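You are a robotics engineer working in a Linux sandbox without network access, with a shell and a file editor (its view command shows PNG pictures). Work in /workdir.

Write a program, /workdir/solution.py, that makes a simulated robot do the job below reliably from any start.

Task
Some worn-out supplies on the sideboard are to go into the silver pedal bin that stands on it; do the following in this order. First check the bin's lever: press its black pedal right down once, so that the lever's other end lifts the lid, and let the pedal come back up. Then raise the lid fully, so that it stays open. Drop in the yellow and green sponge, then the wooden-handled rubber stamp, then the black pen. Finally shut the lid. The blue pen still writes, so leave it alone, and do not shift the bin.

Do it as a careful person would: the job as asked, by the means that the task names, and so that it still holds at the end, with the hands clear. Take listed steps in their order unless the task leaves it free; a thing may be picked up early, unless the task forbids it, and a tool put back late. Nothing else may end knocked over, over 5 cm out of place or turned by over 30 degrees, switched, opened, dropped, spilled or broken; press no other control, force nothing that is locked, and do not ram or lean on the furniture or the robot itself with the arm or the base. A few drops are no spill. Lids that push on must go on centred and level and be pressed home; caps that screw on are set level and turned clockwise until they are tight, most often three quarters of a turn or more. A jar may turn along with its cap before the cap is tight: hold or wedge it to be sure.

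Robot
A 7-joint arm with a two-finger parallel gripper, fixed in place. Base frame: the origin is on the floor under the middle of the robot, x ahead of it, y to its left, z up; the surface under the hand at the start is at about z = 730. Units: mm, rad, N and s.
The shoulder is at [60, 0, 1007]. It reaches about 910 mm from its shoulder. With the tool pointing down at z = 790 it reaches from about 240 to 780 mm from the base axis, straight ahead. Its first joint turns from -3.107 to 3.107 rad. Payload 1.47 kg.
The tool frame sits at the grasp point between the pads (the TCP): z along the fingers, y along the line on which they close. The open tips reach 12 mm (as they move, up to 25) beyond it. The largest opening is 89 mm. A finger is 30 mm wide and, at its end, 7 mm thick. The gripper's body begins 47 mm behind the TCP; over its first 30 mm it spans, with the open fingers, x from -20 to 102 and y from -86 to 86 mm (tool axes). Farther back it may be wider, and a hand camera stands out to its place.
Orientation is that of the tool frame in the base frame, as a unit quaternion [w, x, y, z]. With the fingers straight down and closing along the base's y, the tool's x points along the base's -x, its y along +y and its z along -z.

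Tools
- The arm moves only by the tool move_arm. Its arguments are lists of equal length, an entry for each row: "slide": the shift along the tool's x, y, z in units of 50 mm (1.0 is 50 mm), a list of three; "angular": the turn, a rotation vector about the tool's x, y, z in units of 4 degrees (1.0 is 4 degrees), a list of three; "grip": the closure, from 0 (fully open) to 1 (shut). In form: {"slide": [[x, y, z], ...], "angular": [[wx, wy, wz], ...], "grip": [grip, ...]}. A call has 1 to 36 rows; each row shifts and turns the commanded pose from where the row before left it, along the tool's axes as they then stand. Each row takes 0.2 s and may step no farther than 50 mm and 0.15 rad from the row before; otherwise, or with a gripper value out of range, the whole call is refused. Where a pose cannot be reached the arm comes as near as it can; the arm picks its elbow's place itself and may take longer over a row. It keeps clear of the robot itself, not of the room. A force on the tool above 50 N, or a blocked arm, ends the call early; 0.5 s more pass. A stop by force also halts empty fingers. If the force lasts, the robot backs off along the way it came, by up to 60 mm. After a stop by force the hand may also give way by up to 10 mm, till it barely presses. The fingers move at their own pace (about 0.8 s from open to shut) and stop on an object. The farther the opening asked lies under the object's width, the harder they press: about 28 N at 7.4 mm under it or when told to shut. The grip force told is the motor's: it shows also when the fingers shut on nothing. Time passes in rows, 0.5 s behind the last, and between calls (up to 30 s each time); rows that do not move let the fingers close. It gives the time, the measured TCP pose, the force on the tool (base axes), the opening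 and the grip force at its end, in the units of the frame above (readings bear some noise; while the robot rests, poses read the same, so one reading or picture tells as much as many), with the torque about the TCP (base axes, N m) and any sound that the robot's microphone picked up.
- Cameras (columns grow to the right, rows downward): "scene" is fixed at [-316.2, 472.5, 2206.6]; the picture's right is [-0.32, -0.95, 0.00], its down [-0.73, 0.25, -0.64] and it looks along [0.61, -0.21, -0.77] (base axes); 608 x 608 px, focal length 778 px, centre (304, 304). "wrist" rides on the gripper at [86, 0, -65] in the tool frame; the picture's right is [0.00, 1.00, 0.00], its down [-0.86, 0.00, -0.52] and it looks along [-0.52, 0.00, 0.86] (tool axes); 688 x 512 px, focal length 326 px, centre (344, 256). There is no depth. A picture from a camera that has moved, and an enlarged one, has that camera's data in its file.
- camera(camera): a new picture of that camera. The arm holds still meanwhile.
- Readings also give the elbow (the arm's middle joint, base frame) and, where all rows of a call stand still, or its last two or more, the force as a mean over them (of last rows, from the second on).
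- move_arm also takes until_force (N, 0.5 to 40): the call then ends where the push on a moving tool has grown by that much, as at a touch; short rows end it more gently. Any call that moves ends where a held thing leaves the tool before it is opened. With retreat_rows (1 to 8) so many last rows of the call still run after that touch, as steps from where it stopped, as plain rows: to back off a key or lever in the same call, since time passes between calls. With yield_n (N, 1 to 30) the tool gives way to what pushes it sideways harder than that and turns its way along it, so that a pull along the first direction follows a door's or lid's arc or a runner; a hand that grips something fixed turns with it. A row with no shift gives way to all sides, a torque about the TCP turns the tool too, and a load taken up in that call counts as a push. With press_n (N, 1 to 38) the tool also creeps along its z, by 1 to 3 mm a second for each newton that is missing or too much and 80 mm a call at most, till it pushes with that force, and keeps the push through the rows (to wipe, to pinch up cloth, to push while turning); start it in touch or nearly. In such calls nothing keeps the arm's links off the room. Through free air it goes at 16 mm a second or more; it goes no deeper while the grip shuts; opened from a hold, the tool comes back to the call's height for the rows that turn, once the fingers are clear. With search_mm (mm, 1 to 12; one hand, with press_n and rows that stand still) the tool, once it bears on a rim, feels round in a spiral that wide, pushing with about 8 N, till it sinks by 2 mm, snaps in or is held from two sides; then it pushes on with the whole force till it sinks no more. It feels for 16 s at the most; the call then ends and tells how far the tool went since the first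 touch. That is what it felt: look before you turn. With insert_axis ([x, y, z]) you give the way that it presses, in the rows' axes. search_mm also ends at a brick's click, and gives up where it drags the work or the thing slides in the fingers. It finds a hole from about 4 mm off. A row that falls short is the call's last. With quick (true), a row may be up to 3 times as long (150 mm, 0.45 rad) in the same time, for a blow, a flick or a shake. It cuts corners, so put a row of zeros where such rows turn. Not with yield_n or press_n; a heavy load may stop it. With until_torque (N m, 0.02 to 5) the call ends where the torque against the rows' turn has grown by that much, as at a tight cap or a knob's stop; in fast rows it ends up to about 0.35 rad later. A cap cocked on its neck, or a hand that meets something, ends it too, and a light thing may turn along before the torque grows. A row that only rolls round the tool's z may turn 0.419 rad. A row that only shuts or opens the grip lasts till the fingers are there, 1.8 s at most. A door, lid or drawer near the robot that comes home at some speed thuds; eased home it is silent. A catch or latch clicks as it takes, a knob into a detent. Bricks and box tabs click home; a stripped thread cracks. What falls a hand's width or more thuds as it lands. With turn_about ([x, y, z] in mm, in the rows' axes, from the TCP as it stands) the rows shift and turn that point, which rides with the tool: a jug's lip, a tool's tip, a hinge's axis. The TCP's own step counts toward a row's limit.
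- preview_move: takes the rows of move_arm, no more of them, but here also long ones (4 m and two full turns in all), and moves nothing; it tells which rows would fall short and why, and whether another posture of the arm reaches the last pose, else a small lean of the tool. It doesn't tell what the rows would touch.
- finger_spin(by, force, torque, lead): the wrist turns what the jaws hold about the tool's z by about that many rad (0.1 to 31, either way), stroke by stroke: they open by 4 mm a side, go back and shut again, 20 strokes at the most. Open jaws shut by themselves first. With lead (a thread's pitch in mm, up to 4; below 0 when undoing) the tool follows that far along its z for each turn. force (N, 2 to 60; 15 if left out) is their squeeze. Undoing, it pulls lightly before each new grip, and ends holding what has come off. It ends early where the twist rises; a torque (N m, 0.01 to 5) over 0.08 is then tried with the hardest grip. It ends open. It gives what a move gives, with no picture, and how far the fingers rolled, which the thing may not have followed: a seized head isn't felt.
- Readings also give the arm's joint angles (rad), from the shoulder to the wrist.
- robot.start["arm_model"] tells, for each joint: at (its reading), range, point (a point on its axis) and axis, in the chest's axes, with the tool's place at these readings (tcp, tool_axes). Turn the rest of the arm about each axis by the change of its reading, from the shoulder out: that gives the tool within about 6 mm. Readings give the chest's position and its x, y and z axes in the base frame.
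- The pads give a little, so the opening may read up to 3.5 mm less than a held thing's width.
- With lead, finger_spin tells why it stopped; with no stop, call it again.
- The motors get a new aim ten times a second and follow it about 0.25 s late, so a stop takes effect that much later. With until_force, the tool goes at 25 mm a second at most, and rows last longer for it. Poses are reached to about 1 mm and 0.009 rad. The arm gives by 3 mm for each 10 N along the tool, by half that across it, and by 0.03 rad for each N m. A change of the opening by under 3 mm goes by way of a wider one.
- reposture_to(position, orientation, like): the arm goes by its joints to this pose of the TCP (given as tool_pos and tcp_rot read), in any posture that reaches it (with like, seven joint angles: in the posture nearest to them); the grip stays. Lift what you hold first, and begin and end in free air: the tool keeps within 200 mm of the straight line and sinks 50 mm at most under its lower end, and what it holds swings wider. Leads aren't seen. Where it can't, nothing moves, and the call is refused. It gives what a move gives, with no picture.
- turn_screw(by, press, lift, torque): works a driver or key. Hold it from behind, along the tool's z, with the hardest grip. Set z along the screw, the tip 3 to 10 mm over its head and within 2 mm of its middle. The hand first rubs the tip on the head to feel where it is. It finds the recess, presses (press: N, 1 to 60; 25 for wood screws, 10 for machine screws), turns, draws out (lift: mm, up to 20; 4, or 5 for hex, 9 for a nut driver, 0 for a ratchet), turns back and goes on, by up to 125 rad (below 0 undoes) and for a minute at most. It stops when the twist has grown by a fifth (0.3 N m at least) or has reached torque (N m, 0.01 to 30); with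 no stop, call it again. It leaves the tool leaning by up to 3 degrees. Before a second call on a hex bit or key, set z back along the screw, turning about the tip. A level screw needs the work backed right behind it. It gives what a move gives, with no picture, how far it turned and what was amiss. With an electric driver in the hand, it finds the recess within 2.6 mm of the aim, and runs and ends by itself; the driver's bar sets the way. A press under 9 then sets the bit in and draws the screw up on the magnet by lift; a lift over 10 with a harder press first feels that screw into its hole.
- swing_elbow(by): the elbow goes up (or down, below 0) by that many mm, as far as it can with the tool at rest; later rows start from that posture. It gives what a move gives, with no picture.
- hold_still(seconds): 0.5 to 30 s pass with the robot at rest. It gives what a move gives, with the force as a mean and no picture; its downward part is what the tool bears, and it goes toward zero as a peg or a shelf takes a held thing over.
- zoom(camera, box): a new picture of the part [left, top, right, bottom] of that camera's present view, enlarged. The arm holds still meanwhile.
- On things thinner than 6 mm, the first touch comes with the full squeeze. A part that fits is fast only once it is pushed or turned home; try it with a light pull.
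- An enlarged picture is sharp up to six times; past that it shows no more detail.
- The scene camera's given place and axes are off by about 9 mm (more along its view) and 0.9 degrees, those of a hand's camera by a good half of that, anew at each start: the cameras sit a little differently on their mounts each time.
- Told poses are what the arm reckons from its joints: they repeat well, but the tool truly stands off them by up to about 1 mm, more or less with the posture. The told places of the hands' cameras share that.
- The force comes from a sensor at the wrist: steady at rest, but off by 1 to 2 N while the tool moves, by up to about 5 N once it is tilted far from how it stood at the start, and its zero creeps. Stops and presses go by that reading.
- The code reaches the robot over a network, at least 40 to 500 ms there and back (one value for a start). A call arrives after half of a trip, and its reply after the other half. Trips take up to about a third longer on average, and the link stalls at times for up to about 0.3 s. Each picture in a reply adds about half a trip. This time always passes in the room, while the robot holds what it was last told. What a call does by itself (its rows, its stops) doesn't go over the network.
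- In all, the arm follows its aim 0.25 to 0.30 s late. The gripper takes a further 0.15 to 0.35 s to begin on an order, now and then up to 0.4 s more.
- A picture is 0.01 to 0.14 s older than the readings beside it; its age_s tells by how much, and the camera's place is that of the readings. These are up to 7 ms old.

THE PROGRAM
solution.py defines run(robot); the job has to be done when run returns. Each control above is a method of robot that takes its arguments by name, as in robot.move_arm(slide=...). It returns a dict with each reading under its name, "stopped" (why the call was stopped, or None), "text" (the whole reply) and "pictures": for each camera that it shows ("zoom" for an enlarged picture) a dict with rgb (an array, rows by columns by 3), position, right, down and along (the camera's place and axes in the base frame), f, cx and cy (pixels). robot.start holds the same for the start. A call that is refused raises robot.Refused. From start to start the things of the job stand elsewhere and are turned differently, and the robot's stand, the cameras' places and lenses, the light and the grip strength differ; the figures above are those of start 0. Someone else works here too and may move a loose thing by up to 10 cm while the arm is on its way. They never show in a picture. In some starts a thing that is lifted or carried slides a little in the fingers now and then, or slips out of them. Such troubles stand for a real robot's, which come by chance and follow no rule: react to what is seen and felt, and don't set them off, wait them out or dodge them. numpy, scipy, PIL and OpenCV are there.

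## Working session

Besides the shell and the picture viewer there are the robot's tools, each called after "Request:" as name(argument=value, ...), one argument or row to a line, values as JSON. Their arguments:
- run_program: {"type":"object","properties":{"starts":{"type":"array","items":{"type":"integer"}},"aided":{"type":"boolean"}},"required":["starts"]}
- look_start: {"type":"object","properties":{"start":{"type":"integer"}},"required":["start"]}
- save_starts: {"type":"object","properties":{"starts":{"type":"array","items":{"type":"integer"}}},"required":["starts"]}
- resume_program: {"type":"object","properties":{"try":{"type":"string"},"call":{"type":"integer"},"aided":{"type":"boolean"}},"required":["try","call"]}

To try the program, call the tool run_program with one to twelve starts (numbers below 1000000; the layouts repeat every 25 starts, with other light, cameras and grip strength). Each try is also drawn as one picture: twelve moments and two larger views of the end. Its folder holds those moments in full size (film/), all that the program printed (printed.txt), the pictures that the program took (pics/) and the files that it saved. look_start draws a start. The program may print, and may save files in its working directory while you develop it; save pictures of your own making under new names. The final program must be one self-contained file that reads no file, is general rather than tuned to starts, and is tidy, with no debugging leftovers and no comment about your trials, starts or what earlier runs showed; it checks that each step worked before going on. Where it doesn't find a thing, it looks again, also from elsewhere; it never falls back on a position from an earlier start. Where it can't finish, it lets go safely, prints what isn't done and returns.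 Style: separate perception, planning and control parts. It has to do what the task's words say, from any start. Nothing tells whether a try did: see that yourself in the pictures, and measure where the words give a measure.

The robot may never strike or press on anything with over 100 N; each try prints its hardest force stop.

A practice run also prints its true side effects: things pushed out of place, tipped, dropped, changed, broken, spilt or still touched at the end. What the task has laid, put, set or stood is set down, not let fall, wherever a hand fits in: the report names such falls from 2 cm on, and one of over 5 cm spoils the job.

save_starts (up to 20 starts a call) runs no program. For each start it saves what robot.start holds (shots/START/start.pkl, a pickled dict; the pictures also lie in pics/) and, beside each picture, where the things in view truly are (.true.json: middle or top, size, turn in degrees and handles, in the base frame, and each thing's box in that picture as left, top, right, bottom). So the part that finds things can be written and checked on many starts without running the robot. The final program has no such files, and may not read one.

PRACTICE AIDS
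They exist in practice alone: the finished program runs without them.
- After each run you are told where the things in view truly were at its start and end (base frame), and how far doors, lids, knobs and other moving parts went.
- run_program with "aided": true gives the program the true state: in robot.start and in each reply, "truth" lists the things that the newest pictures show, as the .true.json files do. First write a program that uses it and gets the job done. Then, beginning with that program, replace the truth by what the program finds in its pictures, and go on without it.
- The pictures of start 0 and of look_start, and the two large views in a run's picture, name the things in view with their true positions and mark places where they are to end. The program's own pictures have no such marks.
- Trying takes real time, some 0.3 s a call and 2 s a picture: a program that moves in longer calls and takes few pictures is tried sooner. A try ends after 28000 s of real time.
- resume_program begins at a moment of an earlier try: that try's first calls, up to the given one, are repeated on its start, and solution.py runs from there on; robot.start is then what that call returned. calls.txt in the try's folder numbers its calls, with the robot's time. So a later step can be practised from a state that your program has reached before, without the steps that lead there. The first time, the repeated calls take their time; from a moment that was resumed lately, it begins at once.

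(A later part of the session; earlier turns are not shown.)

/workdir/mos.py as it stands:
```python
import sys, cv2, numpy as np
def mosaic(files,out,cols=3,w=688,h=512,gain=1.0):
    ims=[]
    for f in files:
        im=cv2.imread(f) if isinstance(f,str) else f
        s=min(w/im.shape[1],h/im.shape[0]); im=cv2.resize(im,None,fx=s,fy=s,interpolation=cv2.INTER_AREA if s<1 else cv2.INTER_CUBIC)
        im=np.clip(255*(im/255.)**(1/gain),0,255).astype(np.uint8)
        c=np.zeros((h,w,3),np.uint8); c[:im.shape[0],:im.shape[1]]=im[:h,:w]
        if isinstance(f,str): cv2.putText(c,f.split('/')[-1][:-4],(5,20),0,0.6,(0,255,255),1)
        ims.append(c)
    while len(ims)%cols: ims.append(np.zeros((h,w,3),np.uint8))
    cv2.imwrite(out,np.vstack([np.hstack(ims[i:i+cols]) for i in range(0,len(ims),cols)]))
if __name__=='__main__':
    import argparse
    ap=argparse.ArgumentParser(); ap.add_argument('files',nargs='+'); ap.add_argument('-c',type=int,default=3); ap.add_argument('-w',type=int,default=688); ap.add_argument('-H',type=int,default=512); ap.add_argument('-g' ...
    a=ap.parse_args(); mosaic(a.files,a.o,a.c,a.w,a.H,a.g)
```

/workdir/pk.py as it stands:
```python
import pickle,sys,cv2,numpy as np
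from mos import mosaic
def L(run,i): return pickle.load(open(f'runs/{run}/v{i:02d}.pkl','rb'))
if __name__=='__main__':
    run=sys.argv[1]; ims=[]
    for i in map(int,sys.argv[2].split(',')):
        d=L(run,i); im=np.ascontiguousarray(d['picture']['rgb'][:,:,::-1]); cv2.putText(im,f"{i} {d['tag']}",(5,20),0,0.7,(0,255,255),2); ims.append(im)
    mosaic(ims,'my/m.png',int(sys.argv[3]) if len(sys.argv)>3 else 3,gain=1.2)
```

View /workdir/my/m.png

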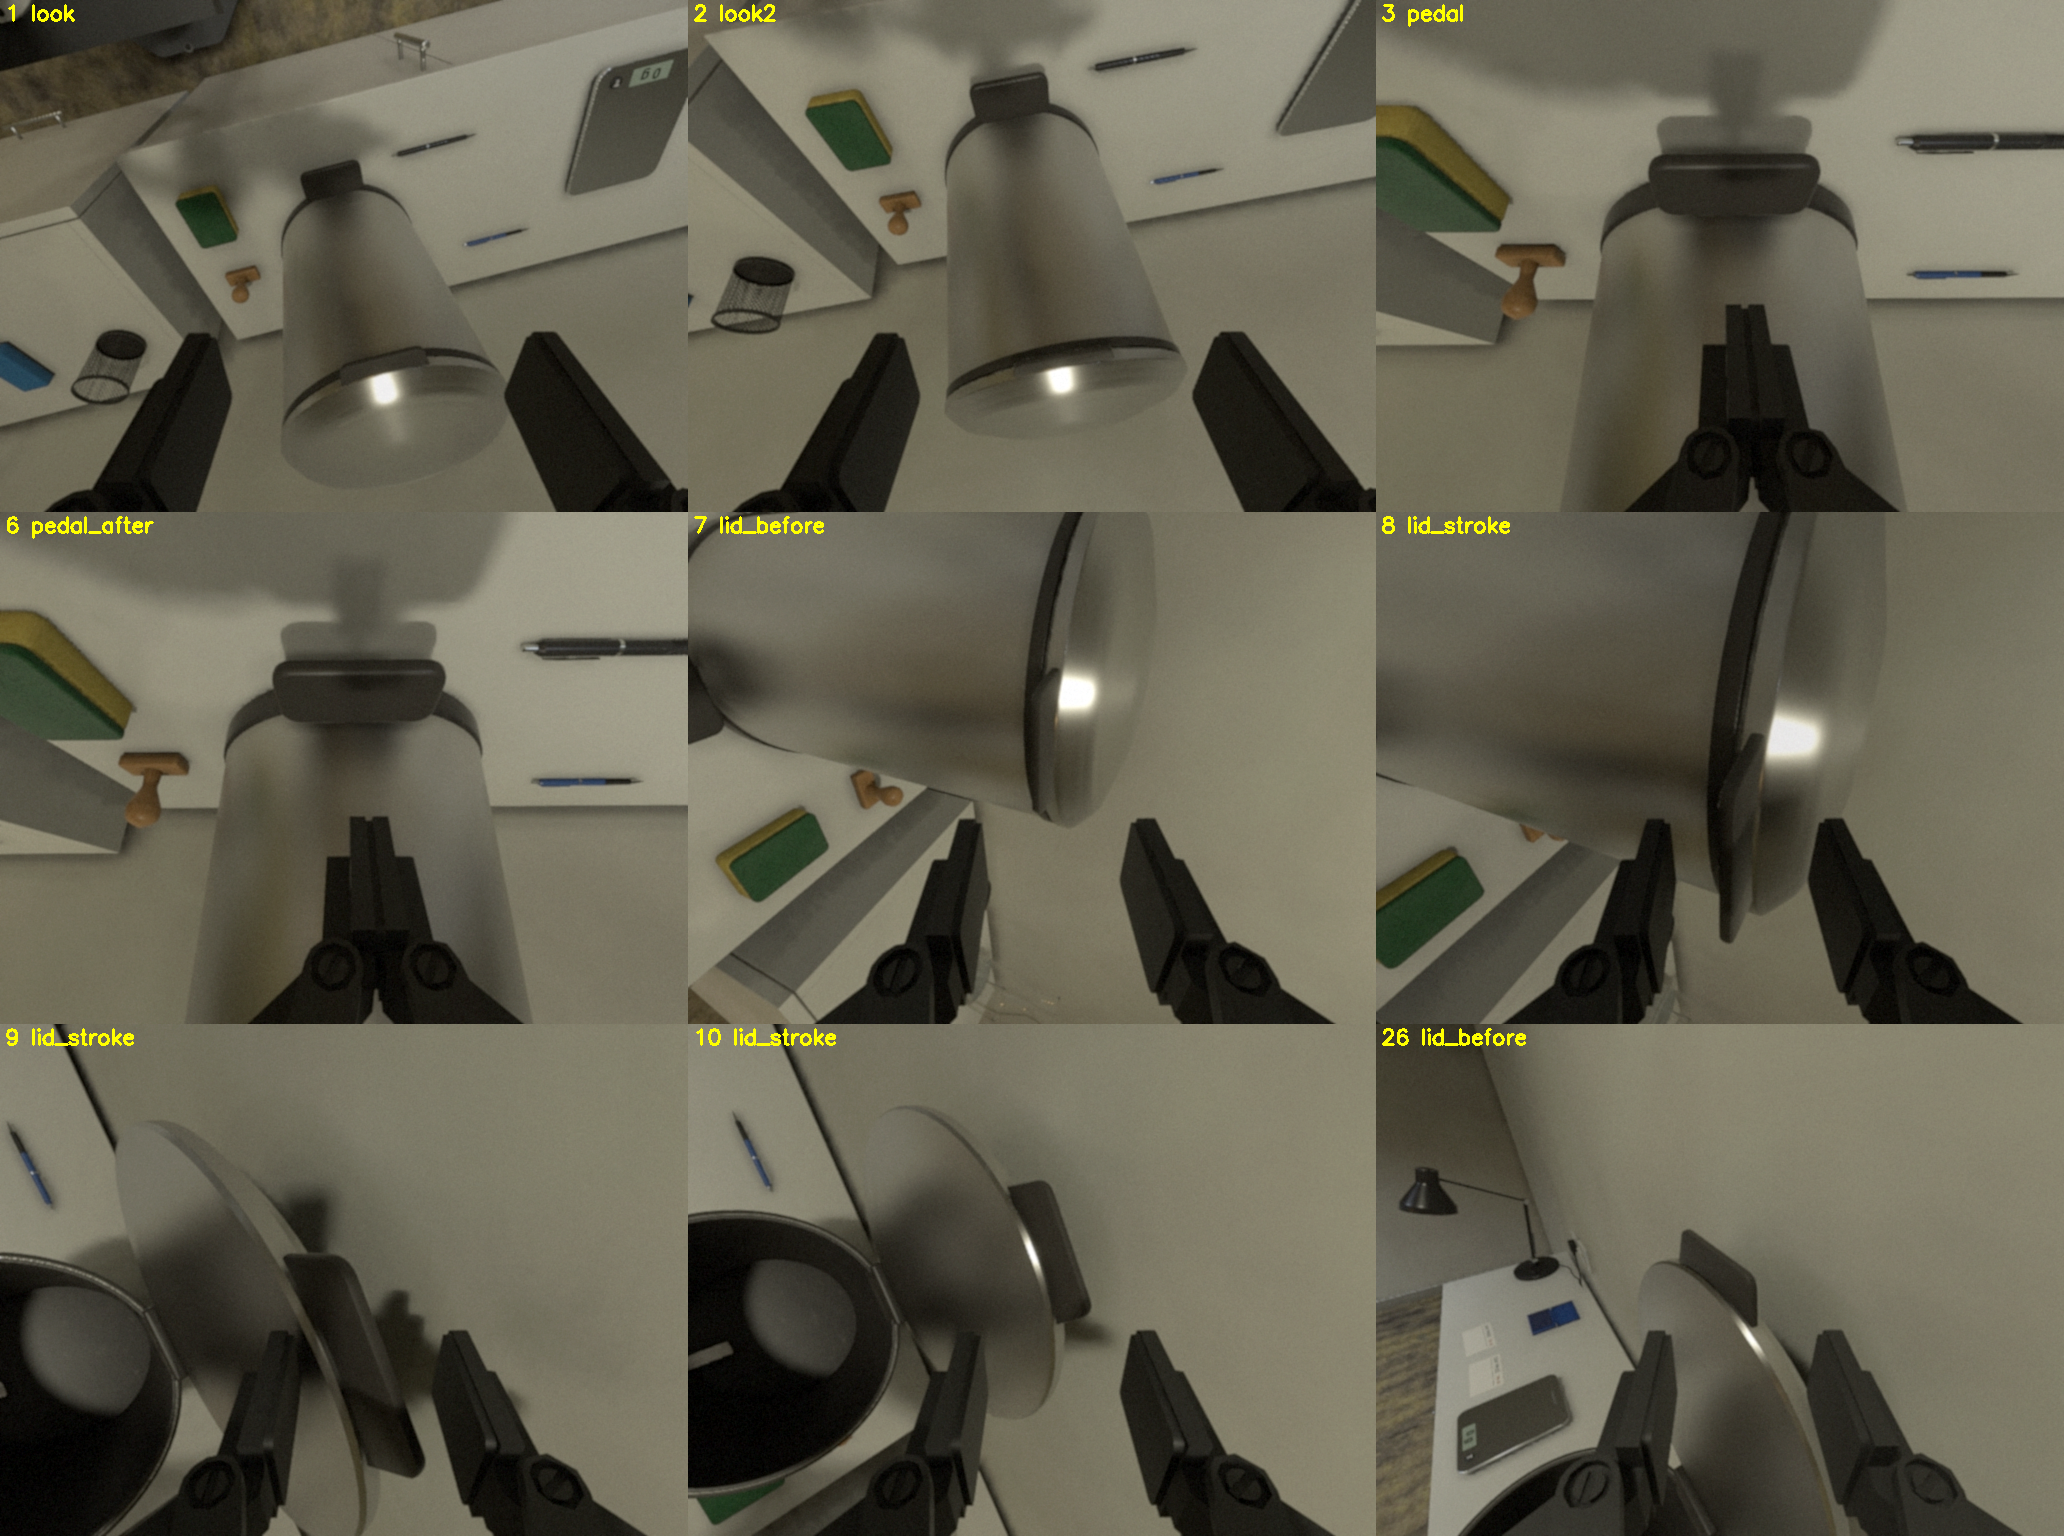

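```bash
cd /workdir; python3 pk.py 007_start3 11,12,13,15,16,17,20,21,22,23,25,14 4
```

```text
(no output)
```

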